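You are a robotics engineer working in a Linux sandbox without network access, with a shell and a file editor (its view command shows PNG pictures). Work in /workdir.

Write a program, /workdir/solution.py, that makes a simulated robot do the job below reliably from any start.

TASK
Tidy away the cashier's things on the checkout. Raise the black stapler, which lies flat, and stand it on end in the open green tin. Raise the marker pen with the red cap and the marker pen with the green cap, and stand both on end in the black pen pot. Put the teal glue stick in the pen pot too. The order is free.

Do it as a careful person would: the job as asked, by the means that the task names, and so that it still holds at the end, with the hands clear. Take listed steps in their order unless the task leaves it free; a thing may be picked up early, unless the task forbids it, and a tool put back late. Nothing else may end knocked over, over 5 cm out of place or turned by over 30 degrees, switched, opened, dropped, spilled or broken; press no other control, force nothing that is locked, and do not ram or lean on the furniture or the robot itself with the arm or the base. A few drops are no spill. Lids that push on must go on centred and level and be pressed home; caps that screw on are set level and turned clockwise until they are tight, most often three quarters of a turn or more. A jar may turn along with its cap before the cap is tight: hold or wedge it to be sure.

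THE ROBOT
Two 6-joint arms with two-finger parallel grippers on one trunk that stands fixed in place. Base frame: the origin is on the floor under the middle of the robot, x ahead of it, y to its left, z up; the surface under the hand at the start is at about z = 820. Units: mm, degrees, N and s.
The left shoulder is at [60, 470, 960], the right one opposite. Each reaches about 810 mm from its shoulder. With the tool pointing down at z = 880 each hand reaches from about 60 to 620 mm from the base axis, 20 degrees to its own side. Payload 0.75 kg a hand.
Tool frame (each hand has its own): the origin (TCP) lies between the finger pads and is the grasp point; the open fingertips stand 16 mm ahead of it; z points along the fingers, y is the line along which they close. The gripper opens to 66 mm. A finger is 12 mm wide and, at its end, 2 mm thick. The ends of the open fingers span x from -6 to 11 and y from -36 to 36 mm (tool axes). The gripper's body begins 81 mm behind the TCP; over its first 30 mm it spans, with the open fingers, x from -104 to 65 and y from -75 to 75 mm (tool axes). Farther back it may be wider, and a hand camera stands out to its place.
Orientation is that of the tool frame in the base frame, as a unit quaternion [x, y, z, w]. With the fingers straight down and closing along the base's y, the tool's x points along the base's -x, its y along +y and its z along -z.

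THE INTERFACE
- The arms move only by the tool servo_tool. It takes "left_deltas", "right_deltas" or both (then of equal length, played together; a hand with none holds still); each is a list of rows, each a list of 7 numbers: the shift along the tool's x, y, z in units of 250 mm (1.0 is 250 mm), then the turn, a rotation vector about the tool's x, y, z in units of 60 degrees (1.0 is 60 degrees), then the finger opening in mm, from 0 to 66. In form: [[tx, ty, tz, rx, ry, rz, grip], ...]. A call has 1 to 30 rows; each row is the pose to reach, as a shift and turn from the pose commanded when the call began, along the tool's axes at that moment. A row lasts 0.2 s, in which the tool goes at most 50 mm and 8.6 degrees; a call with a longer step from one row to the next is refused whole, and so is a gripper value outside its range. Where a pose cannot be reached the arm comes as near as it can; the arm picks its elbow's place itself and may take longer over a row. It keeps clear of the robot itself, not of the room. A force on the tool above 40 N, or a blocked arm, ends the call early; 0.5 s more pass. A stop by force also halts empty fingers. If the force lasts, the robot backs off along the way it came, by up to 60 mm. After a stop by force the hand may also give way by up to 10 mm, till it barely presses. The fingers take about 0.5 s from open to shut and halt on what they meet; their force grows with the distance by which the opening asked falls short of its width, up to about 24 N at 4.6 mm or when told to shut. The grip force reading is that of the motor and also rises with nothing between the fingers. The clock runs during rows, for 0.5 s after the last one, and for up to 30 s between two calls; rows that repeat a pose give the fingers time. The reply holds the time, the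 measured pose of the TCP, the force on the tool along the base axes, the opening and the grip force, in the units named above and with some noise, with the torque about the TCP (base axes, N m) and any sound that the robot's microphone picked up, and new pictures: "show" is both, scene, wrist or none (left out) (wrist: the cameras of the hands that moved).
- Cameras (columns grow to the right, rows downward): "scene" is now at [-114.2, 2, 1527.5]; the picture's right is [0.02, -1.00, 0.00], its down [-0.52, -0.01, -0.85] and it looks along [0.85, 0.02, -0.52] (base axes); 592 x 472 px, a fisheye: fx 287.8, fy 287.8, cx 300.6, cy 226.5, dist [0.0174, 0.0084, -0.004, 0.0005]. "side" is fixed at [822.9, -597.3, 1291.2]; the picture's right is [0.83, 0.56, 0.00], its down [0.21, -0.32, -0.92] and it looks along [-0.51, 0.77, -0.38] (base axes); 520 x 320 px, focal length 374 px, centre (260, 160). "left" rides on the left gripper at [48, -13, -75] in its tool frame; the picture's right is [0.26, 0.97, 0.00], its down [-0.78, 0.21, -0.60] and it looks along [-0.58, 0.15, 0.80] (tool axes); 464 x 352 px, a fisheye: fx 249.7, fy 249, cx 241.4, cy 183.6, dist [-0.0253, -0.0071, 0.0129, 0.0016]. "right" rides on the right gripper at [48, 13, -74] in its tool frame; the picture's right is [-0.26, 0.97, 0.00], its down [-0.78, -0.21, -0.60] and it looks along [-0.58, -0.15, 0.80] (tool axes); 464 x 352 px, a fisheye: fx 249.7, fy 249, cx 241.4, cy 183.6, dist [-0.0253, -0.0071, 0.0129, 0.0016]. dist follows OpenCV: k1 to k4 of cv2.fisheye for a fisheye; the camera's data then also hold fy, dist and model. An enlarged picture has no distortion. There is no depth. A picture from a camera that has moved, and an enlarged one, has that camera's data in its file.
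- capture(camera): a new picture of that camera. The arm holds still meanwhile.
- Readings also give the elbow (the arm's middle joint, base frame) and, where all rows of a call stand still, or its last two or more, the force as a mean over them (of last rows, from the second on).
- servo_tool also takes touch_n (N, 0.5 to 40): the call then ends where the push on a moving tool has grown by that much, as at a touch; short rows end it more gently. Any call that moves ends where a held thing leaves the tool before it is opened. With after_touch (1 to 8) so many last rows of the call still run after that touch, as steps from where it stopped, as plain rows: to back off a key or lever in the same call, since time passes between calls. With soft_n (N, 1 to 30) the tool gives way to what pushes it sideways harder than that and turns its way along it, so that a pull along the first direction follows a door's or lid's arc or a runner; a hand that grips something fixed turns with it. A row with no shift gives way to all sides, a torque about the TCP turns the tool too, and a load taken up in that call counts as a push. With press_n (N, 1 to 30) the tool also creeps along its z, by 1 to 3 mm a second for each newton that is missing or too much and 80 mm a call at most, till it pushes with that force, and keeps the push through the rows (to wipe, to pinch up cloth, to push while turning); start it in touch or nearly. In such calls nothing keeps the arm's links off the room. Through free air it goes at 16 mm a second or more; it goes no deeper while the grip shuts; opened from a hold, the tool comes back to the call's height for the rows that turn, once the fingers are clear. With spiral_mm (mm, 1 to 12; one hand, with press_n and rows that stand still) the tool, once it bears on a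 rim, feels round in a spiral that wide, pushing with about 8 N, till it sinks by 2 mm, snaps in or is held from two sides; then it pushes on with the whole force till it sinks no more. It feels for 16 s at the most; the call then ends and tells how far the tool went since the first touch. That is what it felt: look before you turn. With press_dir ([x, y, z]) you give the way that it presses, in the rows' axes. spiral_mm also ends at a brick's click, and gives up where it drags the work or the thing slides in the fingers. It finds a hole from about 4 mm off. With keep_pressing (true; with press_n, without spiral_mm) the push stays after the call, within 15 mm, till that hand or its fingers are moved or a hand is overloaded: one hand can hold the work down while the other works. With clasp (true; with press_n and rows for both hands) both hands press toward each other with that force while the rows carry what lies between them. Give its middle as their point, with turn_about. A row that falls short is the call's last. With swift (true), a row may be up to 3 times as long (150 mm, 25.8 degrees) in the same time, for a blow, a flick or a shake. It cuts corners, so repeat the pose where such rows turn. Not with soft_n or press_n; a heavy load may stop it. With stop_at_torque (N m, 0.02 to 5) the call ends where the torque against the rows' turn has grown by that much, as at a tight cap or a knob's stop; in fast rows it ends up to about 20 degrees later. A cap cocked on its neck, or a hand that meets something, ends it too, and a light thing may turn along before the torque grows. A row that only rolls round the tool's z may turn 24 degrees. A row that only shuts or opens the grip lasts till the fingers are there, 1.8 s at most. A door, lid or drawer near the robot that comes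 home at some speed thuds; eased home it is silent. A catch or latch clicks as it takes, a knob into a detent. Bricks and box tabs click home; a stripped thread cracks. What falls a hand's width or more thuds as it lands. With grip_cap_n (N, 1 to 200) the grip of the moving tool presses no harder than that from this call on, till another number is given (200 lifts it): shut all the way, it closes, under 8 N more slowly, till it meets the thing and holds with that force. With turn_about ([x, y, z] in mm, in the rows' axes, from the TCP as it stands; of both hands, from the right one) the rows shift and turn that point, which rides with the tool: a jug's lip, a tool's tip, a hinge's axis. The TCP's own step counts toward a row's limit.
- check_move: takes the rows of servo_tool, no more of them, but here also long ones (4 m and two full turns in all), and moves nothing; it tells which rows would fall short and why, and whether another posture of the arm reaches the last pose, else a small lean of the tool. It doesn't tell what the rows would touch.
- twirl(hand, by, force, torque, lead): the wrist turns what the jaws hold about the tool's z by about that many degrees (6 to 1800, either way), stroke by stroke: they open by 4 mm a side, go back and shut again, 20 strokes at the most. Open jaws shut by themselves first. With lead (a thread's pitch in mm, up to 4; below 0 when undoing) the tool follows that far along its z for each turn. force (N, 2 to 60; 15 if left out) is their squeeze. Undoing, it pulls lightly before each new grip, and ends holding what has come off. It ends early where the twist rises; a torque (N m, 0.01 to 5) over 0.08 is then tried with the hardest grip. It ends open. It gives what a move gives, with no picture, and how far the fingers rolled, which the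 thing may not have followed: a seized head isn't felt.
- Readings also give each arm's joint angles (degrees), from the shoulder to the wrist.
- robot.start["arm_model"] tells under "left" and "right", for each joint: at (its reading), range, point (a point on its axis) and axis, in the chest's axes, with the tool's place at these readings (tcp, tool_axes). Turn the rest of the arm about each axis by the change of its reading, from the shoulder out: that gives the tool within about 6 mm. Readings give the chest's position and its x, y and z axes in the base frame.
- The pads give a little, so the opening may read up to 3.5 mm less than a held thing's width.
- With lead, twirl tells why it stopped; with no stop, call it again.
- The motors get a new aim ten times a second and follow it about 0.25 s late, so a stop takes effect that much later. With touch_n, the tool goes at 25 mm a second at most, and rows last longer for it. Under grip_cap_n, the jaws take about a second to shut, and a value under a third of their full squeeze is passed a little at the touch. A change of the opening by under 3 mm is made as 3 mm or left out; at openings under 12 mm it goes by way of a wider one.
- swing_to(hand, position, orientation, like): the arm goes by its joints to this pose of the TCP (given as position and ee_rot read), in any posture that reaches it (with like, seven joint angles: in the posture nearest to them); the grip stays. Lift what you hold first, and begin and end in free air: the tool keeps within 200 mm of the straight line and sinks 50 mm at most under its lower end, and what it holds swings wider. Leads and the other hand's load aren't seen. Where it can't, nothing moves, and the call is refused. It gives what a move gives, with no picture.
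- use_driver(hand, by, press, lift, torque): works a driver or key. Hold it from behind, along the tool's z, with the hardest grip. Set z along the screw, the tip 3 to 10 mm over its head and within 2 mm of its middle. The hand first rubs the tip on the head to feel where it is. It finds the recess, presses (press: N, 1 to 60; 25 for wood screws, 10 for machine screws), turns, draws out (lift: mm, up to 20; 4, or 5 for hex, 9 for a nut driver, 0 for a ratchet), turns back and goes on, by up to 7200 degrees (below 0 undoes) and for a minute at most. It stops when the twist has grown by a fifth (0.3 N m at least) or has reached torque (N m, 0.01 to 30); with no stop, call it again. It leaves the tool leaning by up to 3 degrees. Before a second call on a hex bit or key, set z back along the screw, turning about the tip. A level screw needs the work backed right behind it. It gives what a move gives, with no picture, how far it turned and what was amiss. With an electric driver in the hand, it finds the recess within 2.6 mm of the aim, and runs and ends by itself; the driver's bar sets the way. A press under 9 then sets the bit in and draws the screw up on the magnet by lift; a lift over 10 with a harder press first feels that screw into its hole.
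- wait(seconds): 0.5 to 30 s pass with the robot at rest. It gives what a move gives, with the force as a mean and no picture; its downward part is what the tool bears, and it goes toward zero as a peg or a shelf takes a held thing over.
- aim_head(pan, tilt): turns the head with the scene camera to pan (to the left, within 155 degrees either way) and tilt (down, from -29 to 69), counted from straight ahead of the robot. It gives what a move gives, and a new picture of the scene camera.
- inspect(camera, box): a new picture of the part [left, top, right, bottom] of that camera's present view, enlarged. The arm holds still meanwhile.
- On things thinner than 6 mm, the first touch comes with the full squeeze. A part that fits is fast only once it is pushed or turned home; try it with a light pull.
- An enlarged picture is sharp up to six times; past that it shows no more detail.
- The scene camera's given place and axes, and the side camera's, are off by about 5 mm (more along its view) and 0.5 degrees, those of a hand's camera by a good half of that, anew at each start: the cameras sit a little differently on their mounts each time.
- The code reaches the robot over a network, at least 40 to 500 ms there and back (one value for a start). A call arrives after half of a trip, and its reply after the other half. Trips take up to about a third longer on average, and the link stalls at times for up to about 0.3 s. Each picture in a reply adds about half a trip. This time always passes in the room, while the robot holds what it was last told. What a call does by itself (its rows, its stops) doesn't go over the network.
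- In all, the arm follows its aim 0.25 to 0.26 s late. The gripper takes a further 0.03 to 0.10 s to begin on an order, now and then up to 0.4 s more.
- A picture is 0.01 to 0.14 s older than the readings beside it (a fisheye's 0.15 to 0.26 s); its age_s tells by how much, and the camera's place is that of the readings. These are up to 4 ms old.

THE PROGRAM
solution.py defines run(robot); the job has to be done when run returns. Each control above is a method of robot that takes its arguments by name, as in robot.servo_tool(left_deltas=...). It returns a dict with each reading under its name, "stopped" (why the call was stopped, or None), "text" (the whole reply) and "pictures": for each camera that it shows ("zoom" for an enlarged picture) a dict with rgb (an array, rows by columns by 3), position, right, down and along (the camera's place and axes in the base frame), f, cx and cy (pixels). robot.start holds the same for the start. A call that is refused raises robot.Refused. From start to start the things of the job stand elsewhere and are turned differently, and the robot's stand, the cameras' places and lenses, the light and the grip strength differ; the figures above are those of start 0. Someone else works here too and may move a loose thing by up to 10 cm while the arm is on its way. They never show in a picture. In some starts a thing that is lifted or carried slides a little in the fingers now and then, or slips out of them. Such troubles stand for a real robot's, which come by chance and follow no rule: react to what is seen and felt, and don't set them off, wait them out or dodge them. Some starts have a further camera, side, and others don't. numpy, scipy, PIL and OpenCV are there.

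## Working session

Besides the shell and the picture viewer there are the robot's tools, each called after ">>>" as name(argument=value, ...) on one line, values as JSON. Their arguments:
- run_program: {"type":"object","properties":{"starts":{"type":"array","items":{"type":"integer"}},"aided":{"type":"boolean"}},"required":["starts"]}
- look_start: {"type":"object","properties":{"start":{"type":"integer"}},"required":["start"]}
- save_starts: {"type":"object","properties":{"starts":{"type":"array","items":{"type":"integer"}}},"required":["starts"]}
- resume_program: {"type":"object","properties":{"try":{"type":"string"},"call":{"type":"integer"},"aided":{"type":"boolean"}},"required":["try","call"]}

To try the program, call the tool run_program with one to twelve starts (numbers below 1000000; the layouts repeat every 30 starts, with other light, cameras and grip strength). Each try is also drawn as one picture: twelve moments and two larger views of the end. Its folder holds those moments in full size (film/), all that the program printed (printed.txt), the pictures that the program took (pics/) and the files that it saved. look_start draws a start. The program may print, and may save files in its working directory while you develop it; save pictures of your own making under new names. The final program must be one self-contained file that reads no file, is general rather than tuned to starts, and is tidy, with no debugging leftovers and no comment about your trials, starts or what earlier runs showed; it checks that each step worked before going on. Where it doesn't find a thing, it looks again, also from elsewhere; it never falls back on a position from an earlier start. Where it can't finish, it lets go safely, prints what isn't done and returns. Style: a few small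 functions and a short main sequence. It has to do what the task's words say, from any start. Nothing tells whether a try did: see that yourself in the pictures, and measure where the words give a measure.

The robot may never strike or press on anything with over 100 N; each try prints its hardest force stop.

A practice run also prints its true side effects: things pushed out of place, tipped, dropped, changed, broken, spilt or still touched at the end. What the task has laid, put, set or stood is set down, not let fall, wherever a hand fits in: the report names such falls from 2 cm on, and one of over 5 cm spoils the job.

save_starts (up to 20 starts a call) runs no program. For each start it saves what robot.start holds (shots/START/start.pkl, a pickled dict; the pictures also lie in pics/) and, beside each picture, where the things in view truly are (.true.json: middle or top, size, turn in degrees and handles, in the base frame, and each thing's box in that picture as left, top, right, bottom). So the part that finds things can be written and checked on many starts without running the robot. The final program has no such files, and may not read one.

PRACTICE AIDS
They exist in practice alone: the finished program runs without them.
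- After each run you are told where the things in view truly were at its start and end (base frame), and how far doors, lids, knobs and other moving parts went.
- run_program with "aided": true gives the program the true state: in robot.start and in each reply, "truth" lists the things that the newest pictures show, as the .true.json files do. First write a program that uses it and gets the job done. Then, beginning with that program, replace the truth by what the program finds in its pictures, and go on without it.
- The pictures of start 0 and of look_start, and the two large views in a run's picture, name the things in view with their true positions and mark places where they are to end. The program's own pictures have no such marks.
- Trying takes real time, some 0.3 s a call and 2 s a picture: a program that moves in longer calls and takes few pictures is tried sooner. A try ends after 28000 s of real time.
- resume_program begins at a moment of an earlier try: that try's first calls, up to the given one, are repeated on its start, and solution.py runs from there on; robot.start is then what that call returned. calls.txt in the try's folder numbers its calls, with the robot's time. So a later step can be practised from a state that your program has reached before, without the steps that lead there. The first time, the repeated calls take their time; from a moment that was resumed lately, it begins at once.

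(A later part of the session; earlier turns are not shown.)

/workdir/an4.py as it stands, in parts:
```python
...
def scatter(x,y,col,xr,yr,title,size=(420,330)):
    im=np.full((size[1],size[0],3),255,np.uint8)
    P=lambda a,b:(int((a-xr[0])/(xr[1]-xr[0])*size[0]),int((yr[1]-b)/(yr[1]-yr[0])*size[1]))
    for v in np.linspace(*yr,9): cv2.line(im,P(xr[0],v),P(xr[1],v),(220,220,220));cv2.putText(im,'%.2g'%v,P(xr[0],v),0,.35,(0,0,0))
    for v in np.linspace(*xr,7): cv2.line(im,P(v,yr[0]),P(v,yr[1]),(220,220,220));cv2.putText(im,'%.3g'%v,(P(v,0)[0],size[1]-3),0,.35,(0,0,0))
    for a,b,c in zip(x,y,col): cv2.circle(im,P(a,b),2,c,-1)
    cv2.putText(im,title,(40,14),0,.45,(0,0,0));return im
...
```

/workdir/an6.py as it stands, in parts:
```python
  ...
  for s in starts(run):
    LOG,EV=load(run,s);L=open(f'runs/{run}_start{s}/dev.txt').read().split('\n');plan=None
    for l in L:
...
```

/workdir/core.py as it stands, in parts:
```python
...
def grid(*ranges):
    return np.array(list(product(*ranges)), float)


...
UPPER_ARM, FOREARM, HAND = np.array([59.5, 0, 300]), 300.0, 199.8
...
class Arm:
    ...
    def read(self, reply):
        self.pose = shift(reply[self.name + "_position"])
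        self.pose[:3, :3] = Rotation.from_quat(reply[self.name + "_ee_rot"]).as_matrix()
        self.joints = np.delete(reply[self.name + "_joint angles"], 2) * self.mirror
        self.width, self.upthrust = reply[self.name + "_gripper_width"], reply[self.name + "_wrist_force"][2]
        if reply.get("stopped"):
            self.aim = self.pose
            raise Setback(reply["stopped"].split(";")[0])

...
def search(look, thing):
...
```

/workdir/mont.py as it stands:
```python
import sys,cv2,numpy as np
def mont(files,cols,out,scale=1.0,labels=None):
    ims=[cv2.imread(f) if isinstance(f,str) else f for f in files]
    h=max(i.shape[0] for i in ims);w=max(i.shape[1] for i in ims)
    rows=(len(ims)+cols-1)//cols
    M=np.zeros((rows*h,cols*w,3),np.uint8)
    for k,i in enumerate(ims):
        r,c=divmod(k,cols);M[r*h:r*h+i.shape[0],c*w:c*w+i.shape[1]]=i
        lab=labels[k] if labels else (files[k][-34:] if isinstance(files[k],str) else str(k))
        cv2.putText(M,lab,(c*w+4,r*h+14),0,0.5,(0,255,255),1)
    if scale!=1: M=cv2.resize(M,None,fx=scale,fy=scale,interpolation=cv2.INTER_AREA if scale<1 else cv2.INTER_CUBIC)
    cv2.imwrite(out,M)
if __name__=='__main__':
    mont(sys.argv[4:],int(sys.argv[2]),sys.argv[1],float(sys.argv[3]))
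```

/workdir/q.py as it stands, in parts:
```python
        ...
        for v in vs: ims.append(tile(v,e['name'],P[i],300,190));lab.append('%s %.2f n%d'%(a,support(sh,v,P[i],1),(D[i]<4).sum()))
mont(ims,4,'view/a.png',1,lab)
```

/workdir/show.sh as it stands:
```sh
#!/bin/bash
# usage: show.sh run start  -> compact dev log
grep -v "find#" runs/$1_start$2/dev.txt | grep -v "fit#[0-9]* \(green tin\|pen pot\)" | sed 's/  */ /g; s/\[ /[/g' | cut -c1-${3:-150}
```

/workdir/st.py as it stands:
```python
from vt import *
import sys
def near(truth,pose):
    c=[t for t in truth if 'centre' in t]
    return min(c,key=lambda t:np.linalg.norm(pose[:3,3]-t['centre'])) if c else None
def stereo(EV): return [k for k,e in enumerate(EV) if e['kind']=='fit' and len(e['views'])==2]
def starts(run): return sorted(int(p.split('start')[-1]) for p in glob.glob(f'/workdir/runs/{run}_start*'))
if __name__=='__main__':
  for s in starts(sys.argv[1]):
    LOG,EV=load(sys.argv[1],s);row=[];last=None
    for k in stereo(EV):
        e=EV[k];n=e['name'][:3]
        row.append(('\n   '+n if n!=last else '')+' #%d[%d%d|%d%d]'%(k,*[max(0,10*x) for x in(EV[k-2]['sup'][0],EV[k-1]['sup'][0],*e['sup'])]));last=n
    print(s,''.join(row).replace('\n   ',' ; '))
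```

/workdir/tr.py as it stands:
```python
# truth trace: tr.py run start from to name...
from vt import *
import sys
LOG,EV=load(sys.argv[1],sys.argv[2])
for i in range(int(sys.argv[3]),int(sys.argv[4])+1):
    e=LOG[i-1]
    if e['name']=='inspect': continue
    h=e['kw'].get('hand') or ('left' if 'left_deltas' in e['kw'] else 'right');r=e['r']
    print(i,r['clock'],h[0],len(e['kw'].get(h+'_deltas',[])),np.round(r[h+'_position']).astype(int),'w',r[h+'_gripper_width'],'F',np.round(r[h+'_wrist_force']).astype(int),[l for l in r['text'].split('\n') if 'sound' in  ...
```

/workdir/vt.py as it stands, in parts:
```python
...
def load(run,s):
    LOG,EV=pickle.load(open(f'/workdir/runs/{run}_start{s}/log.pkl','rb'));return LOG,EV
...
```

>>> run_program(starts=[64,47,43,50,56,59,52,68,67,61,42,49], aided=true)

```text
start 64: the program ran to its end; ended at 359 s after 214 calls; force stops 0; side effects: none; picture: runs/020_start64/film.png
truly, at the start (base frame, mm): stapler middle [405.0, 280.0, 836.0], turned 112.0 degrees; grounds tin top [631.0, 86.0, 824.0], turned -58.0 degrees; marker pen middle [302.0, 301.0, 829.0], turned -73.0 degrees; pot of pens top [395.0, 84.0, 824.0], turned -79.0 degrees; marker pen middle [497.0, -49.0, 829.0], turned 6.0 degrees; glue stick middle [454.0, -144.0, 868.0], turned 97.0 degrees; stapler arm middle [404.0, 281.0, 861.0], turned to -0.0 degrees (shut 0.0, open 9.0); pen pot middle [395.0, 84.0, 869.0], turned -79.0 degrees; coffee tin middle [631.0, 86.0, 875.0], turned -58.0 degrees; pepper sauce bottle middle [619.0, -201.0, 902.0], turned -87.0 degrees; produce bag roll middle [681.0, 353.0, 856.0], turned 41.0 degrees
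truly, at the end (base frame, mm): stapler middle [623.0, 73.0, 925.0], turned -169.0 degrees; grounds tin top [631.0, 86.0, 824.0], turned -58.0 degrees; marker pen middle [374.0, 89.0, 891.0], turned -74.0 degrees; pot of pens top [392.0, 83.0, 824.0], turned -80.0 degrees; marker pen middle [390.0, 65.0, 891.0], turned 91.0 degrees; glue stick middle [397.0, 98.0, 872.0], turned 103.0 degrees; food tin middle [580.0, -453.0, 875.0], turned -68.0 degrees; shoe polish jar middle [559.0, 562.0, 857.0], turned 3.0 degrees; snowman figure middle [592.0, 682.0, 987.0], turned 3.0 degrees; food tin middle [604.0, -552.0, 875.0], turned -87.0 degrees
truly, parts that move: stapler arm turns from 0 (shut) to 9 (open) degrees: -0 at the start, -0 to -0 on the way, -0 at the end; checkout first door turns from 0 (shut) to 100 (open) degrees: 0 at the start, 0 to 0 on the way, 0 at the end; checkout second drawer slides from 0 (shut) to 640 (open) mm: 0 at the start, 0 to 0 on the way, 0 at the end

start 47: the program ran to its end; ended at 377 s after 212 calls; force stops 0; side effects: none; picture: runs/020_start47/film.png
truly, at the start (base frame, mm): stapler middle [331.0, 169.0, 836.0], turned 173.0 degrees; grounds tin top [630.0, 41.0, 824.0], turned -85.0 degrees; marker pen middle [370.0, 296.0, 829.0], turned 124.0 degrees; pot of pens top [383.0, 66.0, 824.0], turned -93.0 degrees; marker pen middle [458.0, -41.0, 829.0], turned 12.0 degrees; glue stick middle [414.0, -214.0, 868.0], turned 179.0 degrees; stapler arm middle [329.0, 169.0, 861.0], turned to -0.0 degrees (shut 0.0, open 9.0); pen pot middle [383.0, 66.0, 869.0], turned -93.0 degrees; pepper sauce bottle middle [577.0, -276.0, 902.0], turned -91.0 degrees; coffee tin middle [630.0, 41.0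, 875.0], turned -85.0 degrees
truly, at the end (base frame, mm): stapler middle [623.0, 32.0, 925.0], turned -178.0 degrees; grounds tin top [629.0, 41.0, 824.0], turned -84.0 degrees; marker pen middle [361.0, 65.0, 892.0], turned -125.0 degrees; pot of pens top [385.0, 67.0, 824.0], turned -93.0 degrees; marker pen middle [396.0, 56.0, 891.0], turned 103.0 degrees; glue stick middle [389.0, 89.0, 872.0], turned -162.0 degrees; food tin middle [523.0, -525.0, 875.0], turned -71.0 degrees; snowman figure middle [603.0, 607.0, 987.0], turned -1.0 degrees; tea box middle [546.0, -396.0, 860.0], turned -79.0 degrees; shoe polish jar middle [564.0, 489.0, 857.0], turned -1.0 degrees; food tin middle [542.0, -626.0, 875.0], turned -91.0 degrees; pepper sauce bottle middle [577.0, -276.0, 902.0], turned -91.0 degrees
truly, parts that move: stapler arm turns from 0 (shut) to 9 (open) degrees: -0 at the start, -0 to -0 on the way, -0 at the end; checkout first door turns from 0 (shut) to 100 (open) degrees: 0 at the start, 0 to 0 on the way, 0 at the end; checkout second drawer slides from 0 (shut) to 640 (open) mm: 0 at the start, 0 to 0 on the way, 0 at the end

start 43: the program ran to its end; ended at 326 s after 210 calls; force stops 0; side effects: none; picture: runs/020_start43/film.png
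truly, at the start (base frame, mm): stapler middle [420.0, 57.0, 836.0], turned 18.0 degrees; marker pen middle [487.0, 221.0, 829.0], turned 36.0 degrees; pot of pens top [422.0, -67.0, 824.0], turned -67.0 degrees; marker pen middle [546.0, -272.0, 829.0], turned -78.0 degrees; glue stick middle [411.0, -235.0, 868.0], turned 33.0 degrees; stapler arm middle [421.0, 57.0, 861.0], turned to -0.0 degrees (shut 0.0, open 9.0); pen pot middle [422.0, -67.0, 869.0], turned -67.0 degrees; coffee tin middle [620.0, -121.0, 875.0], turned 22.0 degrees; pepper sauce bottle middle [612.0, -388.0, 902.0], turned -95.0 degrees
truly, at the end (base frame, mm): stapler middle [636.0, -112.0, 926.0], turned -167.0 degrees; marker pen middle [444.0, -68.0, 891.0], turned -96.0 degrees; pot of pens top [422.0, -67.0, 824.0], turned -67.0 degrees; marker pen middle [409.0, -73.0, 891.0], turned 135.0 degrees; glue stick middle [418.0, -44.0, 872.0], turned 25.0 degrees; tea box middle [572.0, -505.0, 860.0], turned -83.0 degrees; food tin middle [541.0, -633.0, 875.0], turned -75.0 degrees; pepper sauce bottle middle [612.0, -388.0, 902.0], turned -95.0 degrees
truly, parts that move: stapler arm turns from 0 (shut) to 9 (open) degrees: -0 at the start, -0 to -0 on the way, -0 at the end; checkout second drawer slides from 0 (shut) to 640 (open) mm: 0 at the start, 0 to 0 on the way, 0 at the end; checkout first door turns from 0 (shut) to 100 (open) degrees: 0 at the start, 0 to 0 on the way, 0 at the end

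start 50: the program ran to its end; ended at 497 s after 262 calls; force stops 0; side effects: none; picture: runs/020_start50/film.png
truly, at the start (base frame, mm): stapler middle [462.0, 69.0, 836.0], turned 76.0 degrees; grounds tin top [586.0, -54.0, 824.0], turned 162.0 degrees; marker pen middle [308.0, 167.0, 829.0], turned -135.0 degrees; pot of pens top [409.0, -79.0, 824.0], turned -107.0 degrees; marker pen middle [440.0, -270.0, 829.0], turned 61.0 degrees; glue stick middle [552.0, -260.0, 868.0], turned 99.0 degrees; pen pot middle [409.0, -79.0, 869.0], turned -107.0 degrees; stapler arm middle [462.0, 70.0, 861.0], turned to -0.0 degrees (shut 0.0, open 9.0); coffee tin middle [586.0, -54.0, 875.0], turned 162.0 degrees
truly, at the end (base frame, mm): stapler middle [580.0, -47.0, 925.0], turned -153.0 degrees; grounds tin top [586.0, -55.0, 824.0], turned 161.0 degrees; marker pen middle [398.0, -71.0, 892.0], turned -61.0 degrees; pot of pens top [414.0, -74.0, 824.0], turned -110.0 degrees; marker pen middle [417.0, -90.0, 891.0], turned 101.0 degrees; glue stick middle [421.0, -55.0, 872.0], turned 155.0 degrees; snowman figure middle [609.0, 492.0, 987.0], turned 3.0 degrees; shoe polish jar middle [577.0, 372.0, 857.0], turned 3.0 degrees; tea box middle [618.0, -512.0, 860.0], turned -75.0 degrees
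truly, parts that move: stapler arm turns from 0 (shut) to 9 (open) degrees: -0 at the start, -0 to -0 on the way, -0 at the end; checkout first door turns from 0 (shut) to 100 (open) degrees: 0 at the start, 0 to 0 on the way, 0 at the end; checkout second drawer slides from 0 (shut) to 640 (open) mm: 0 at the start, 0 to 0 on the way, 0 at the end
Setback: the stapler is not where it was.

start 56: the program ran to its end; ended at 410 s after 277 calls; force stops 0; side effects: none; picture: runs/020_start56/film.png
truly, at the start (base frame, mm): stapler middle [447.0, 30.0, 836.0], turned 145.0 degrees; grounds tin top [650.0, -197.0, 824.0], turned 104.0 degrees; marker pen middle [332.0, 201.0, 829.0], turned -176.0 degrees; pot of pens top [329.0, -122.0, 824.0], turned -158.0 degrees; marker pen middle [506.0, -163.0, 829.0], turned -154.0 degrees; glue stick middle [468.0, -353.0, 868.0], turned 75.0 degrees; pen pot middle [329.0, -122.0, 869.0], turned -158.0 degrees; stapler arm middle [445.0, 31.0, 861.0], turned to -0.0 degrees (shut 0.0, open 9.0); coffee tin middle [650.0, -197.0, 875.0], turned 104.0 degrees; pepper sauce bottle middle [593.0, -436.0, 902.0], turned -91.0 degrees
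truly, at the end (base frame, mm): stapler middle [655.0, -200.0, 925.0], turned -101.0 degrees; grounds tin top [650.0, -197.0, 824.0], turned 103.0 degrees; marker pen middle [339.0, -107.0, 892.0], turned -123.0 degrees; pot of pens top [329.0, -122.0, 824.0], turned -158.0 degrees; marker pen middle [328.0, -140.0, 891.0], turned 26.0 degrees; glue stick middle [310.0, -109.0, 872.0], turned 141.0 degrees; snowman figure middle [621.0, 447.0, 987.0], turned -1.0 degrees; pepper sauce bottle middle [593.0, -436.0, 902.0], turned -91.0 degrees; tea box middle [561.0, -555.0, 860.0], turned -79.0 degrees; food tin middle [539.0, -685.0, 875.0], turned -71.0 degrees; pen pot middle [329.0, -122.0, 869.0], turned -158.0 degrees; shoe polish jar middle [581.0, 330.0, 857.0], turned -1.0 degrees
truly, parts that move: stapler arm turns from 0 (shut) to 9 (open) degrees: -0 at the start, -0 to 0.7 on the way, -0 at the end; checkout first door turns from 0 (shut) to 100 (open) degrees: 0 at the start, 0 to 0 on the way, 0 at the end; checkout second drawer slides from 0 (shut) to 640 (open) mm: 0 at the start, 0 to 0 on the way, 0 at the end
Setback: stopped in row 5 (right hand): the held thing left the tool.

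start 59: the program ran to its end; ended at 321 s after 221 calls; force stops 0; side effects: none; picture: runs/020_start59/film.png
truly, at the start (base frame, mm): stapler middle [359.0, 101.0, 836.0], turned 109.0 degrees; marker pen middle [489.0, 272.0, 829.0], turned 12.0 degrees; pot of pens top [426.0, -85.0, 824.0], turned 171.0 degrees; marker pen middle [597.0, -243.0, 829.0], turned 170.0 degrees; glue stick middle [463.0, -199.0, 868.0], turned 115.0 degrees; stapler arm middle [359.0, 102.0, 861.0], turned to -0.0 degrees (shut 0.0, open 9.0); pen pot middle [426.0, -85.0, 869.0], turned 171.0 degrees; pepper sauce bottle middle [605.0, -350.0, 902.0], turned -95.0 degrees; tea box middle [564.0, -467.0, 860.0], turned -83.0 degrees
truly, at the end (base frame, mm): stapler middle [681.0, -82.0, 926.0], turned -149.0 degrees; marker pen middle [408.0, -92.0, 891.0], turned -88.0 degrees; pot of pens top [426.0, -82.0, 824.0], turned 172.0 degrees; marker pen middle [438.0, -85.0, 891.0], turned 85.0 degrees; glue stick middle [424.0, -58.0, 872.0], turned 117.0 degrees; food tin middle [533.0, -595.0, 875.0], turned -75.0 degrees; tea box middle [564.0, -467.0, 860.0], turned -83.0 degrees; pepper sauce bottle middle [605.0, -350.0, 902.0], turned -95.0 degrees; food tin middle [544.0, -696.0, 875.0], turned -95.0 degrees
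truly, parts that move: stapler arm turns from 0 (shut) to 9 (open) degrees: -0 at the start, -0 to -0 on the way, -0 at the end; checkout second drawer slides from 0 (shut) to 640 (open) mm: 0 at the start, 0 to 0 on the way, 0 at the end; checkout first door turns from 0 (shut) to 100 (open) degrees: 0 at the start, 0 to 0 on the way, 0 at the end

start 52: the program ran to its end; ended at 534 s after 327 calls; force stops 4, the hardest at 40 N; side effects: none; picture: runs/020_start52/film.png
truly, at the start (base frame, mm): stapler middle [411.0, 58.0, 836.0], turned 106.0 degrees; marker pen middle [574.0, 293.0, 829.0], turned 97.0 degrees; pot of pens top [447.0, -84.0, 824.0], turned 95.0 degrees; marker pen middle [631.0, -247.0, 829.0], turned 116.0 degrees; glue stick middle [467.0, -342.0, 868.0], turned 169.0 degrees; stapler arm middle [411.0, 60.0, 861.0], turned to -0.0 degrees (shut 0.0, open 9.0); pen pot middle [447.0, -84.0, 869.0], turned 95.0 degrees; coffee tin middle [609.0, -70.0, 875.0], turned 154.0 degrees
truly, at the end (base frame, mm): stapler middle [591.0, -60.0, 924.0], turned 144.0 degrees; marker pen middle [459.0, -105.0, 892.0], turned -35.0 degrees; pot of pens top [444.0, -87.0, 824.0], turned 95.0 degrees; marker pen middle [432.0, -83.0, 891.0], turned 132.0 degrees; glue stick middle [453.0, -65.0, 872.0], turned -167.0 degrees
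truly, parts that move: stapler arm turns from 0 (shut) to 9 (open) degrees: -0 at the start, -0 to -0 on the way, -0 at the end; checkout first door turns from 0 (shut) to 100 (open) degrees: 0 at the start, 0 to 0 on the way, 0 at the end; checkout second drawer slides from 0 (shut) to 640 (open) mm: 0 at the start, 0 to 0 on the way, 0 at the end
Setback: stopped in row 4 (left hand): the force on the tool passed its limit at 40 N (the readings are from after the stop).
Setback: the stapler stops short of the floor.
Setback: the stapler stops short of the floor.
Setback: the stapler is not to be made out in the hand.
Setback: the stapler is not to be made out in the hand.
Setback: the stapler is not to be made out in the hand.
Setback: stopped in row 4 (left hand): the force on the tool passed its limit at 40 N (the readings are from after the stop).
Setback: stopped in row 4 (left hand): the force on the tool passed its limit at 40 N (the readings are from after the stop).
Setback: stopped in row 4 (left hand): the force on the tool passed its limit at 40 N (the readings are from after the stop).

start 68: the program ran to its end; ended at 499 s after 287 calls; force stops 0; side effects: none; picture: runs/020_start68/film.png
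truly, at the start (base frame, mm): stapler middle [380.0, 66.0, 836.0], turned -3.0 degrees; marker pen middle [323.0, 329.0, 829.0], turned -118.0 degrees; pot of pens top [338.0, -139.0, 824.0], turned 175.0 degrees; marker pen middle [634.0, -152.0, 829.0], turned 117.0 degrees; glue stick middle [496.0, -286.0, 868.0], turned -74.0 degrees; stapler arm middle [382.0, 65.0, 861.0], turned to -0.0 degrees (shut 0.0, open 9.0); pen pot middle [338.0, -139.0, 869.0], turned 175.0 degrees; coffee tin middle [555.0, -4.0, 875.0], turned -4.0 degrees; pepper sauce bottle middle [641.0, -290.0, 902.0], turned -89.0 degrees
truly, at the end (base frame, mm): stapler middle [560.0, -24.0, 926.0], turned 120.0 degrees; marker pen middle [319.0, -152.0, 891.0], turned -97.0 degrees; pot of pens top [334.0, -142.0, 824.0], turned 176.0 degrees; marker pen middle [347.0, -145.0, 892.0], turned 45.0 degrees; glue stick middle [330.0, -119.0, 872.0], turned -19.0 degrees; snowman figure middle [632.0, 594.0, 987.0], turned 1.0 degrees; food tin middle [596.0, -540.0, 875.0], turned -69.0 degrees; shoe polish jar middle [597.0, 475.0, 857.0], turned 1.0 degrees; pen pot middle [334.0, -142.0, 869.0], turned 176.0 degrees; tea box middle [613.0, -410.0, 860.0], turned -77.0 degrees
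truly, parts that move: stapler arm turns from 0 (shut) to 9 (open) degrees: -0 at the start, -0 to -0 on the way, -0 at the end; checkout first door turns from 0 (shut) to 100 (open) degrees: 0 at the start, 0 to 0 on the way, 0 at the end; checkout second drawer slides from 0 (shut) to 640 (open) mm: 0 at the start, 0 to 0 on the way, 0 at the end
Setback: the stapler is not where it was.
Setback: the fingers missed the red marker.
Setback: stopped in row 1 (right hand): the held thing left the tool.

start 67: the program ran to its end; ended at 422 s after 273 calls; force stops 0; side effects: none; picture: runs/020_start67/film.png
truly, at the start (base frame, mm): stapler middle [529.0, 84.0, 836.0], turned 29.0 degrees; grounds tin top [678.0, 100.0, 824.0], turned 3.0 degrees; marker pen middle [390.0, 362.0, 829.0], turned -171.0 degrees; pot of pens top [451.0, -72.0, 824.0], turned -170.0 degrees; marker pen middle [649.0, -70.0, 829.0], turned 21.0 degrees; glue stick middle [548.0, -245.0, 868.0], turned 14.0 degrees; pen pot middle [451.0, -72.0, 869.0], turned -170.0 degrees; stapler arm middle [531.0, 85.0, 861.0], turned to -0.0 degrees (shut 0.0, open 9.0)
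truly, at the end (base frame, mm): stapler middle [695.0, 102.0, 927.0], turned -143.0 degrees; marker pen middle [435.0, -76.0, 892.0], turned -5.0 degrees; pot of pens top [448.0, -70.0, 824.0], turned -169.0 degrees; marker pen middle [440.0, -58.0, 891.0], turned 111.0 degrees; glue stick middle [470.0, -63.0, 872.0], turned 44.0 degrees; snowman figure middle [643.0, 640.0, 987.0], turned 3.0 degrees; shoe polish jar middle [611.0, 521.0, 857.0], turned 3.0 degrees
truly, parts that move: stapler arm turns from 0 (shut) to 9 (open) degrees: -0 at the start, -0 to -0 on the way, -0 at the end; checkout second drawer slides from 0 (shut) to 640 (open) mm: 0 at the start, 0 to 0 on the way, 0 at the end; checkout first door turns from 0 (shut) to 100 (open) degrees: 0 at the start, 0 to 0 on the way, 0 at the end

start 61: the program ran to its end; ended at 370 s after 215 calls; force stops 0; side effects: none; picture: runs/020_start61/film.png
truly, at the start (base frame, mm): stapler middle [455.0, -13.0, 836.0], turned -65.0 degrees; grounds tin top [632.0, -49.0, 824.0], turned 170.0 degrees; marker pen middle [328.0, 211.0, 829.0], turned -67.0 degrees; pot of pens top [325.0, -79.0, 824.0], turned 95.0 degrees; marker pen middle [515.0, -270.0, 829.0], turned 39.0 degrees; glue stick middle [414.0, -401.0, 868.0], turned 144.0 degrees; pen pot middle [325.0, -79.0, 869.0], turned 95.0 degrees; stapler arm middle [456.0, -14.0, 861.0], turned to -0.0 degrees (shut 0.0, open 9.0); coffee tin middle [632.0, -49.0, 875.0], turned 170.0 degrees; pepper sauce bottle middle [606.0, -385.0, 902.0], turned -94.0 degrees
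truly, at the end (base frame, mm): stapler middle [635.0, -33.0, 924.0], turned 125.0 degrees; grounds tin top [632.0, -49.0, 824.0], turned 170.0 degrees; marker pen middle [348.0, -78.0, 891.0], turned -95.0 degrees; pot of pens top [327.0, -78.0, 824.0], turned 95.0 degrees; marker pen middle [321.0, -89.0, 891.0], turned 124.0 degrees; glue stick middle [321.0, -56.0, 872.0], turned -163.0 degrees; tea box middle [566.0, -502.0, 860.0], turned -82.0 degrees; food tin middle [536.0, -630.0, 875.0], turned -75.0 degrees; pepper sauce bottle middle [606.0, -385.0, 902.0], turned -94.0 degrees
truly, parts that move: stapler arm turns from 0 (shut) to 9 (open) degrees: -0 at the start, -0 to -0 on the way, -0 at the end; checkout second drawer slides from 0 (shut) to 640 (open) mm: 0 at the start, 0 to 0 on the way, 0 at the end; checkout first door turns from 0 (shut) to 100 (open) degrees: 0 at the start, 0 to 0 on the way, 0 at the end

start 42: the program ran to its end; ended at 474 s after 262 calls; force stops 0; side effects: none; picture: runs/020_start42/film.png
truly, at the start (base frame, mm): stapler middle [359.0, 62.0, 836.0], turned 24.0 degrees; grounds tin top [654.0, -76.0, 824.0], turned -130.0 degrees; marker pen middle [414.0, 280.0, 829.0], turned 109.0 degrees; pot of pens top [329.0, -69.0, 824.0], turned 31.0 degrees; marker pen middle [449.0, -145.0, 829.0], turned 63.0 degrees; glue stick middle [380.0, -377.0, 868.0], turned 154.0 degrees; stapler arm middle [360.0, 62.0, 861.0], turned to -0.0 degrees (shut 0.0, open 9.0); pen pot middle [329.0, -69.0, 869.0], turned 31.0 degrees; pepper sauce bottle middle [590.0, -373.0, 902.0], turned -95.0 degrees
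truly, at the end (base frame, mm): stapler middle [663.0, -60.0, 926.0], turned -112.0 degrees; grounds tin top [654.0, -76.0, 824.0], turned -130.0 degrees; marker pen middle [311.0, -74.0, 892.0], turned -36.0 degrees; pot of pens top [330.0, -66.0, 824.0], turned 33.0 degrees; marker pen middle [321.0, -88.0, 891.0], turned 39.0 degrees; glue stick middle [334.0, -65.0, 873.0], turned -164.0 degrees; food tin middle [518.0, -618.0, 875.0], turned -75.0 degrees; tea box middle [550.0, -490.0, 860.0], turned -83.0 degrees; pepper sauce bottle middle [590.0, -373.0, 902.0], turned -95.0 degrees; snowman figure middle [681.0, 505.0, 987.0], turned -5.0 degrees; food tin middle [529.0, -719.0, 875.0], turned -95.0 degrees
truly, parts that move: stapler arm turns from 0 (shut) to 9 (open) degrees: -0 at the start, -0 to 1.3 on the way, -0 at the end; checkout first door turns from 0 (shut) to 100 (open) degrees: 0 at the start, 0 to 0 on the way, 0 at the end; checkout second drawer slides from 0 (shut) to 640 (open) mm: 0 at the start, 0 to 0 on the way, 0 at the end
Setback: the red marker is not where it was.

start 49: the program ran to its end; ended at 446 s after 243 calls; force stops 0; side effects: none; picture: runs/020_start49/film.png
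truly, at the start (base frame, mm): stapler middle [421.0, 69.0, 836.0], turned 161.0 degrees; marker pen middle [405.0, 251.0, 829.0], turned 43.0 degrees; pot of pens top [438.0, -126.0, 824.0], turned 173.0 degrees; marker pen middle [486.0, -274.0, 829.0], turned 107.0 degrees; glue stick middle [567.0, -273.0, 868.0], turned -87.0 degrees; stapler arm middle [420.0, 69.0, 861.0], turned to -0.0 degrees (shut 0.0, open 9.0); pen pot middle [438.0, -126.0, 869.0], turned 173.0 degrees; coffee tin middle [628.0, -122.0, 875.0], turned 177.0 degrees
truly, at the end (base frame, mm): stapler middle [625.0, -106.0, 925.0], turned 155.0 degrees; marker pen middle [416.0, -115.0, 891.0], turned -89.0 degrees; pot of pens top [432.0, -120.0, 824.0], turned 173.0 degrees; marker pen middle [429.0, -136.0, 891.0], turned 44.0 degrees; glue stick middle [438.0, -105.0, 872.0], turned -34.0 degrees; snowman figure middle [601.0, 501.0, 987.0], turned 4.0 degrees; shoe polish jar middle [571.0, 381.0, 857.0], turned 4.0 degrees
truly, parts that move: stapler arm turns from 0 (shut) to 9 (open) degrees: -0 at the start, -0 to 0.1 on the way, -0 at the end; checkout first door turns from 0 (shut) to 100 (open) degrees: 0 at the start, 0 to 0 on the way, 0 at the end; checkout second drawer slides from 0 (shut) to 640 (open) mm: 0 at the start, 0 to 0 on the way, 0 at the end
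```

```bash
cd /workdir && cp -r src src_v4 && ./show.sh 020 52 135 | grep -v "inside\|fit#[0-9]* \(glue\|red\|green\)" | awk '/PLAN.*stapler/{p=1} /PLAN.*(glue|marker)/{print;p=0} p' | grep -v "settle.*e2 -\?0\.[0-2]" | head -60
```

```text
 5.0 c19 PLAN#9 stapler left cost 32.2 e-1 s38 t-7 B r4 y0 [0. 0. 0. 300. -1.] 3.2s
 32.2 c22 fit#10 stapler d [-3.3 -16.1 3.7] rot [2.3 -0.7 2. ] sup [0.79] err [-5.7 -9.9 17.7] tilt 0 yaw 106.0
 34.4 c24 fit#11 stapler d [0.5 0.9 -3.2] rot [-0.4 1.8 0.7] sup [0.78] err [-5.3 -9. 14.5] tilt 0 yaw 106.0
 35.9 c25 settle l n 1 goal [415.3 20.4 876.9] err [-0.3 0.9 2.5] rot 0.3 e2 0.49 F [-15.6, 20.0, -1.8] w 66.0
 36.9 c26 settle l n 1 goal [418.1 14.4 868.2] err [-0.2 1. -0.3] rot 0.2 e2 0.73 BEAR F [-15.0, 20.1, -1.2] w 66.0
 39.3 c28 grip l 0 w 31.9 f 32.5
 50.9 c34 fit#14 stapler d [-7.5 -24.8 -7. ] rot [1.7 -6.8 -0.1] sup [0.43, 0.59] err [-14.1 16.6 3.5] tilt 90 yaw 20.0
 50.9 c34 fit#15 stapler d [-7.7 -25.2 -6.8] rot [1.2 -6.5 1.2] sup [0.38, 0.35] err [-14.3 16.2 3.7] tilt 90 yaw 20.0
 54.4 c35 STOP stopped in row 4 (left hand): the force on the tool passed its limit at 40 N (the readings are from after the stop); the
 54.4 c35 SETBACK stopped in row 4 (left hand): the force on the tool passed its limit at 40 N (the readings are from after the stop)
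 54.4 c37 fit#18 stapler d [1.5 1. -5.3] rot [0. -0.5 0.5] sup [0.38, 0.57] err [-12.8 17.7 1.5] tilt 87 yaw 127.0
 54.4 c37 fit#19 stapler d [4. 0.9 -1.1] rot [-0.9 -10.1 -7. ] sup [0.39, 0.2] err [-10.3 17.6 5.8] tilt 87 yaw 127.0
 59.1 c39 settle l n 2 goal [613. -29.7 1065. ] err [-0.9 1.3 14.1] rot 1.5 e2 0.80 BEAR F [3.5, -3.5, 2.1] w 32.0
 59.1 c41 fit#22 stapler d [6. -1.7 -0.7] rot [0.1 0.9 -7.3] sup [0.67, 0.5] err [-6. 15.7 -0.2] tilt 91 yaw -129.0
 59.1 c41 fit#23 stapler d [-0.5 -0.9 1.1] rot [0.4 1.3 1.6] sup [0.31, 0.31] err [-12.5 16.4 1.7] tilt 91 yaw -129.0
 64.1 c45 fit#26 stapler d [-2.1 0.4 1.4] rot [-0.4 0.5 -8.7] sup [0.64, 0.49] err [-8.3 16.3 1.8] tilt 90 yaw -149.0
 64.1 c45 fit#27 stapler d [-2.1 0.5 5.5] rot [-0.2 -7.9 -8.4] sup [0.44, 0.2] err [-8.3 16.4 5.8] tilt 90 yaw -149.0
 67.1 c46 settle l n 1 goal [608.4 -28.1 1064.7] err [-3. -1.3 11.7] rot 1.1 e2 1.05 BEAR F [-17.8, 14.9, -2.4] w 32.0
 68.8 c47 settle l n 1 goal [608.4 -28.1 1036.7] err [-1.5 -1.5 19. ] rot 1.9 e2 0.87 BEAR F [3.7, -3.6, 4.8] w 32.0
 68.8 c47 SETBACK the stapler stops short of the floor
 71.0 c48 settle l n 1 goal [608.4 -28.1 1084.7] err [-1.5 1. 11.1] rot 1.1 e2 -1.66 F [0.8, -1.1, -12.1] w 32.0
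 71.0 c50 fit#30 stapler d [-12. 0.6 4.8] rot [0.9 -3.7 3.3] sup [0.53, 0.5] err [-20. 16.8 7.2] tilt 90 yaw -57.0
 71.0 c50 fit#31 stapler d [-6.2 0.2 9.2] rot [-0.7 -16.2 -7.4] sup [0.45, 0.25] err [-14.2 16.4 11.5] tilt 90 yaw -57.0
 74.5 c51 settle l n 1 goal [623.2 -28.1 1081.9] err [-3.3 1.2 20.2] rot 1.7 e2 1.46 BEAR F [-21.6, 16.9, -1.7] w 32.0
 74.5 c53 fit#34 stapler d [6. -0.4 -2.6] rot [-0.3 1.7 1. ] sup [0.55, 0.54] err [-15.2 16.6 6.5] tilt 90 yaw -153.0
 74.5 c53 fit#35 stapler d [3.9 -0.3 -3.2] rot [-0.9 2.4 1.4] sup [0.37, 0.34] err [-17.3 16.7 5.9] tilt 90 yaw -153.0
 78.1 c54 settle l n 1 goal [616. -28.3 1061.2] err [-1.5 0.4 16.9] rot 1.5 e2 0.89 BEAR F [5.0, -3.6, 2.9] w 32.0
 78.1 c56 fit#38 stapler d [4.6 -0.2 -1.4] rot [-0.3 1.5 -8.1] sup [0.67, 0.48] err [-8.9 16.7 3.5] tilt 91 yaw -137.0
 78.1 c56 fit#39 stapler d [-7. 1.4 6.2] rot [-0.3 -0.2 -9.4] sup [0.41, 0.2] err [-20.5 18.4 11.1] tilt 91 yaw -137.0
 84.2 c59 settle l n 3 goal [609.7 -28. 1063.2] err [-0.4 0.8 8.2] rot 0.8 e2 1.06 BEAR F [2.9, -1.5, 3.3] w 32.0
 84.2 c61 fit#42 stapler d [-4.7 -0.3 0.9] rot [0.3 0. 2.2] sup [0.46, 0.54] err [-14.1 16.5 4.4] tilt 91 yaw -125.0
 84.2 c61 fit#43 stapler d [-5.1 -0. 0.9] rot [0.3 -0. 1.7] sup [0.29, 0.33] err [-14.5 16.7 4.4] tilt 91 yaw -125.0
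 87.1 c62 settle l n 1 goal [613.7 -27.6 1062. ] err [-0.6 -1.4 5. ] rot 0.6 e2 1.09 BEAR F [-21.0, 15.2, -0.4] w 32.0
 88.7 c63 settle l n 1 goal [613.7 -27.6 1034. ] err [-1.2 0.1 19.7] rot 1.8 e2 1.11 BEAR F [3.2, -3.0, 3.1] w 32.0
 88.7 c63 SETBACK the stapler stops short of the floor
 90.9 c64 settle l n 1 goal [613.7 -27.6 1082. ] err [-1.2 1. 10. ] rot 1.2 e2 -1.85 F [1.1, -1.0, -11.7] w 32.0
 101.0 c67 settle l n 1 goal [444.7 27.8 884.6] err [1.4 -3.9 16.2] rot 1.9 e2 1.26 BEAR F [2.7, -4.2, 3.8] w 32.1
 103.2 c69 grip l 64 w 64.1 f 0.0
 117.4 c82 PLAN#50 stapler left cost 49.3 e-1 s38 t-7 B r4 y0 [0. 0. 0. 324. 9.] 3.1s
 117.4 c82 PLAN#51 glue stick right cost 4.0 e+1 s42 t63 A r0 y0 [75. 21. 13. 72. -1.] 8.9s
 189.5 c126 PLAN#67 stapler left cost 46.9 e-1 s38 t-7 B r4 y0 [0. 0. 0. 324. 9.] 7.5s
 189.5 c126 PLAN#68 red marker right cost 8.8 e+1 s47 t14 A r24 y0 [165. 16. 23. 108. -1.] 4.7s
 268.4 c176 PLAN#84 stapler left cost 53.9 e-1 s29 t-7 A r4 y0 [0. 0. 0. 324. 9.] 8.4s
 268.4 c176 PLAN#85 green marker left cost 20.3 e+1 s47 t14 B r8 y0 [330. 16. 23. 336. -1.] 6.9s
 349.1 c225 PLAN#101 stapler left cost 54.7 e-1 s38 t-7 A r4 y7 [0. 0. 0. 324. 9.] 6.1s
 368.7 c228 fit#102 stapler d [-0.5 -9.2 6.7] rot [0.3 1. 1.3] sup [0.76] err [-2.8 -2.7 20.7] tilt 0 yaw 109.0
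 370.9 c229 settle l n 1 goal [437.5 36.3 910.1] err [0.7 -0.1 2.7] rot 0.5 e2 0.37 F [-13.0, 15.6, 0.1] w 66.0
 370.9 c230 fit#103 stapler d [0.1 2.5 -2.3] rot [-0.4 1.2 0.1] sup [0.67] err [-2.7 -0.2 18.4] tilt 0 yaw 109.0
 372.6 c231 settle l n 1 goal [442. 34.1 879.5] err [-1.2 -0.7 2. ] rot 0.2 e2 0.47 F [2.8, -3.3, 6.3] w 66.0
 378.7 c237 grip l 0 w 28.6 f 31.6
 393.1 c244 fit#106 stapler d [-10.3 -6.9 0.8] rot [0.1 3.1 -5.2] sup [0.28, 0.0] err [-28.4 36.9 -50.6] tilt 153 yaw -36.0
 393.1 c244 fit#107 stapler d [-13. -10. 9.9] rot [3.9 8.4 -6.2] sup [0.28, 0.03] err [-31.1 33.8 -41.5] tilt 153 yaw -36.0
 393.1 c244 SETBACK the stapler is not to be made out in the hand
 393.1 c246 fit#110 stapler d [-2.3 -10.6 -4.7] rot [1.3 3.8 -0.9] sup [0.25, 0.01] err [-20.4 33.2 -56.1] tilt 153 yaw -36.0
 393.1 c246 fit#111 stapler d [-9.8 3.7 8.7] rot [16. 7.8 -6.3] sup [0.43, 0.01] err [-27.8 47.6 -42.7] tilt 153 yaw -36.0
 393.1 c246 SETBACK the stapler is not to be made out in the hand
 393.1 c248 fit#114 stapler d [4.7 0.6 -5.7] rot [7. -2.4 -0.9] sup [0.31, 0.06] err [-13.3 44.5 -57.1] tilt 153 yaw -36.0
 393.1 c248 fit#115 stapler d [-11.1 1. 9. ] rot [11.8 6.2 1.5] sup [0.34, 0.04] err [-29.2 44.8 -42.4] tilt 153 yaw -36.0
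 393.1 c248 SETBACK the stapler is not to be made out in the hand
 399.1 c249 STOP stopped in row 4 (left hand): the force on the tool passed its limit at 40 N (the readings are from after the stop); t
```

```bash
cd /workdir && ./show.sh 020 52 135 | awk '$1>395' | grep -v "inside\|SETBACK" | head -14; python tr.py 020 52 236 260; python - <<'E'
from vt import *
LOG,EV=load('020','52')
print([(i+1,t['centre'],t.get('tilt')) for i in list(range(236,242))+list(range(248,258)) for t in LOG[i]['truth'] or [] if t['name']=='stapler'])
E
```

```text
 399.1 c249 STOP stopped in row 4 (left hand): the force on the tool passed its limit at 40 N (the readings are from after the stop); t
 400.5 c250 STOP stopped in row 4 (left hand): the force on the tool passed its limit at 40 N (the readings are from after the stop); t
 402.0 c251 STOP stopped in row 4 (left hand): the force on the tool passed its limit at 40 N (the readings are from after the stop); t
 415.8 c273 PLAN#131 stapler right cost 18.3 e+1 s45 t0 A r16 y0 [0. 0. 0. 156. -1.] 1.3s
 459.9 c276 fit#132 stapler d [0.3 -13.5 -10.9] rot [-2.9 -1.2 6.4] sup [0.71] err [-16.4 -9.4 -11. ] tilt 91 yaw -85.0
 462.2 c277 settle r n 1 goal [614.9 -277.8 882.1] err [-0.3 1.6 2.2] rot 0.3 e2 0.28 F [4.9, 2.4, 7.4] w 66.0
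 462.2 c278 fit#133 stapler d [-1.9 3.7 0.3] rot [-0.2 0.2 0.9] sup [0.63] err [-18.3 -5.7 -10.7] tilt 91 yaw -85.0
 463.9 c279 settle r n 1 goal [624. -272.4 865.6] err [-0.4 0.7 1.8] rot 0.2 e2 0.20 F [-23.8, -7.9, 0.1] w 66.0
 464.9 c280 settle r n 1 goal [627.3 -272.5 854.5] err [0.4 0.4 0.2] rot 0.2 e2 0.24 F [-20.6, -6.7, 1.6] w 66.0
 465.9 c281 settle r n 1 goal [627.3 -272.5 849.5] err [0.4 -0.5 -0.3] rot 0.2 e2 0.32 F [5.6, 2.4, 6.0] w 66.0
 466.7 c282 settle r n 1 goal [627.3 -272.5 846.5] err [-0.2 -1. -1.9] rot 0.3 e2 0.10 F [-9.0, -3.2, 2.1] w 66.0
 467.5 c283 settle r n 1 goal [627.3 -272.5 843.5] err [0. -1. 0.8] rot 0.2 e2 0.20 F [15.8, 6.1, 12.9] w 66.0
 468.4 c284 settle r n 1 goal [627.3 -272.5 840.5] err [0.1 -1. 3.7] rot 0.1 e2 0.51 F [7.9, 3.1, 13.4] w 66.0
 469.8 c285 grip r 0 w 49.8 f 32.5
236 376.9 l 1 [442  34 851] w 66.0 F [ 4 -6  4] []
237 378.7 l 3 [442  34 850] w 28.6 F [-16  17   1] []
238 380.5 l 6 [442  34 884] w 28.5 F [  1  -1 -12] []
239 384.8 l 18 [ 572  101 1058] w 31.4 F [-5  6  0] []
240 389.0 l 18 [ 587   21 1173] w 31.1 F [-15  14  -4] []
241 391.6 l 10 [ 598  -59 1072] w 31.1 F [-21  18   0] []
242 393.1 r 0 [ 338 -268 1198] w 66.0 F [ -9  -8 -12] []
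249 399.1 l 18 [ 598  -57 1049] w 31.1 F [-14  15  -2] []
250 400.5 l 18 [ 597  -54 1038] w 31.1 F [-14  13  -2] []
251 402.0 l 18 [ 594  -52 1029] w 31.1 F [-14  13  -2] []
252 406.5 l 18 [ 572  404 1278] w 66.0 F [16 -8  6] []
253 410.6 l 17 [ 256  473 1131] w 66.0 F [ 0 -1  4] []
254 411.5 l 0 [ 258  470 1126] w 66.0 F [ -8   1 -12] []
255 415.0 r 13 [ 257 -471 1130] w 66.0 F [11  1  8] []
256 415.8 r 0 [ 257 -471 1129] w 66.0 F [-6 -2 -2] []
[(237, [435.0, 67.0, 836.0], 0), (238, [435.0, 67.0, 870.0], 0), (239, [605.0, 109.0, 1038.0], 17), (240, [619.0, -5.0, 1196.0], 142), (241, [618.0, -104.0, 1085.0], 153), (242, [618.0, -104.0, 1085.0], 153), (249, [618.0, -102.0, 1061.0], 152), (250, [618.0, -100.0, 1048.0], 151), (251, [615.0, -97.0, 1039.0], 151), (252, [633.0, -226.0, 839.0], 91), (253, [633.0, -226.0, 839.0], 91), (254, [633.0, -226.0, 839.0], 91), (255, [633.0, -226.0, 839.0], 91), (256, [633.0, -226.0, 839.0], 91), (257, [633.0, -226.0, 839.0], 91), (258, [633.0, -226.0, 839.0], 91)]
```

```bash
cd /workdir && cat > an7.py <<'E'
# scatter of shoulder excess lag vs upward force at the end of settles
from vt import *
from st import starts
import sys,re
import matplotlib;matplotlib.use('Agg');import matplotlib.pyplot as plt
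rows=[]
for run in sys.argv[1:]:
  for s in starts(run):
    LOG,EV=load(run,s)
    for l in open(f'runs/{run}_start{s}/dev.txt'):
        m=re.search(r' c(\d+)\s+settle (.) .*goal \[(.*?)\] err \[(.*?)\].* e2 (\S+) (BEAR)? F \[(.*?)\]',l)
        if m:
            h={'l':'left','r':'right'}[m.group(2)];q=LOG[int(m.group(1))-1]['r'][h+'_joint angles']
            u,f=np.radians([q[1],q[1]+q[3]]);lever=UPPER_ARM@[np.cos(u),0,np.sin(u)]+.8*FOREARM*np.sin(f)
            rows.append((float(m.group(3).split()[2]),float(m.group(4).split()[2]),float(m.group(5)),float(m.group(7).split(',')[2]),lever,s))
R=np.array(rows);R=R[R[:,2]>-.6]
fig,ax=plt.subplots(1,2,figsize=(13,5.5))
free=R[:,0]>1020
ax[0].scatter(R[~free,2],R[~free,3],c=R[~free,1],s=8,cmap='jet',vmin=-2,vmax=8);ax[0].scatter(R[free,2],R[free,3],c='k',marker='x',s=22);ax[0].grid()
k=R[:,3]<6.5;ax[1].scatter(R[k,4],R[k,2],c=np.where(R[k,5]==52,'r','b'),s=6);ax[1].grid()
plt.tight_layout();plt.savefig('view/a.png',dpi=90)
E
python an7.py 017 018 019 020
```

```text
Traceback (most recent call last):
  File "/workdir/an7.py", line 5, in <module>
    import matplotlib;matplotlib.use('Agg');import matplotlib.pyplot as plt
    ^^^^^^^^^^^^^^^^^
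ModuleNotFoundError: No module named 'matplotlib'
```

```bash
cd /workdir && cat t7.py; python t7.py 020 52 9
```

```text
# replay a logged plan: t7.py run start ev
from t6 import *
def replay(run,s,k):
    LOG,EV=load(run,s);e=EV[k];rob=R();rob.start=pickle.load(open(f'shots/{int(s)%30}/start.pkl','rb'))
    c=FakeCell();c.arms=[Arm(rob,'left'),Arm(rob,'right')];c.head=e['head'];c.things=describe_things()
    for t,(p,st,r) in zip(c.things,e['things']): t.pose,t.stowed,t.rest=p,st,(t.rests[r.index(True)] if True in r else None)
    th=next(t for t in c.things if t.name==e['name']);H=[np.float32(a) for a in e['clutter']]
    return c,Room(*H,[t for t in c.things if t is not th and t.pose is not None]),th,H
def table(c,room,th):
    rows={}
    for arm,g in product(c.arms,list(grips(th))):
        P,k=approaches(th,g);p=(pick_costs(arm,room,th,g,P)[1]+k).min();s=stow_costs(c,arm,room,th,g)[2].min()
        rows.setdefault((arm.name[0],int(g.pose[0,3].round()),'A' if g.pose[0,0]*g.end>0 else 'B'),[]).append('%3.0f/%-3.0f'%(p,s))
    for k,v in rows.items(): print('%s %3d %s'%k,' '.join(v).replace('inf',' - '))
if __name__=='__main__':
    c,room,th,H=replay(sys.argv[1],sys.argv[2],int(sys.argv[3]))
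    print([(t.name[:3],t.pose[:3,3].round().tolist()) for t in c.things if t.pose is not None]);table(c,room,th)
    im=cv2.applyColorMap(np.uint8(H[0].clip(0,255)),cv2.COLORMAP_JET);im[room.field[...,2]<0]|=np.uint8(128);im[H[1]<=0]//=2
    cv2.imwrite('view/a.png',cv2.resize(im[::-1,::-1],None,fx=2,fy=2,interpolation=0))
[('gre', [608.0, -65.0, 875.0]), ('pen', [444.0, -81.0, 869.0]), ('sta', [409.0, 64.0, 850.0]), ('glu', [464.0, -339.0, 869.0]), ('red', [629.0, -244.0, 829.0]), ('gre', [574.0, 303.0, 829.0])]
l  20 A  22/ -    2/54    0/67    0/92    0/ -    0/ -    0/ -    1/ -    0/ - 
l  20 B  32/ -   15/50    5/71    1/102   0/ -    0/ -    0/ -    2/ -   - / - 
l  29 A  16/42    1/51    0/76    0/110   0/ -    0/ -    0/ -    1/ -    0/ - 
l  29 B  27/38   11/51    4/80    0/124   0/ -    0/ -    0/ -    2/ -   - / - 
l  38 A  10/38    1/55    0/93    0/124   0/ -    0/ -    0/ -    1/ -    0/ - 
l  38 B  23/35    9/54    2/99    0/124   0/ -    0/ -    0/ -    2/ -   - / - 
l -20 A   2/ -   12/38   35/41   - /58   - /115  - / -   - / -   - / -   - / - 
l -20 B   1/ -    5/34   30/43   - /62   - /127  - / -   - / -   - / -   - / - 
l -29 A   3/34   19/33   - /42   - /59   - /134  - / -   - / -   - / -   - / - 
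l -29 B   2/27    8/32   37/44   - /64   - / -   - / -   - / -   - / -   - / - 
l -38 A   7/29   30/32   - /48   - /68   - / -   - / -   - / -   - / -   - / - 
l -38 B   3/24   14/31   43/51   - /75   - / -   - / -   - / -   - / -   - / - 
r  20 A  - / -   - /15   - /7    - /5    - /2    - /2    - /6    - /21   - / - 
r  20 B  - / -   - /11   - /6    - /5    - /4    - /4    - /5    - /17   - / - 
r  29 A  - /16   - /7    - /3    - /0    - /1    - /3    - /6    - /29   - / - 
r  29 B  - /9    - /5    - /1    - /0    - /1    - /3    - /6    - /24   - / - 
r  38 A  - /10   - /3    - /1    - /0    - /1    - /3    - /8    - /42   - / - 
r  38 B  - /4    - /0    - /-0   - /0    - /1    - /4    - /6    - /35   - / - 
r -20 A  - / -   72/15   39/7    - /5    - /1    - /2    - /4    - /14   - / - 
r -20 B  - / -   - /10   - /6    - /5    - /3    - /3    - /4    - /10   - / - 
r -29 A  - /16   55/7    - /3    - /0    - /0    - /2    - /4    - /18   - / - 
r -29 B  - /9    - /5    - /1    - /0    - /1    - /2    - /4    - /13   - / - 
r -38 A  81/9    56/3    - /0    - /0    - /1    - /2    - /5    - /24   - / - 
r -38 B  - /4   102/0   128/-0   - /0    - /1    - /3    - /4    - /18   - / - 
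```

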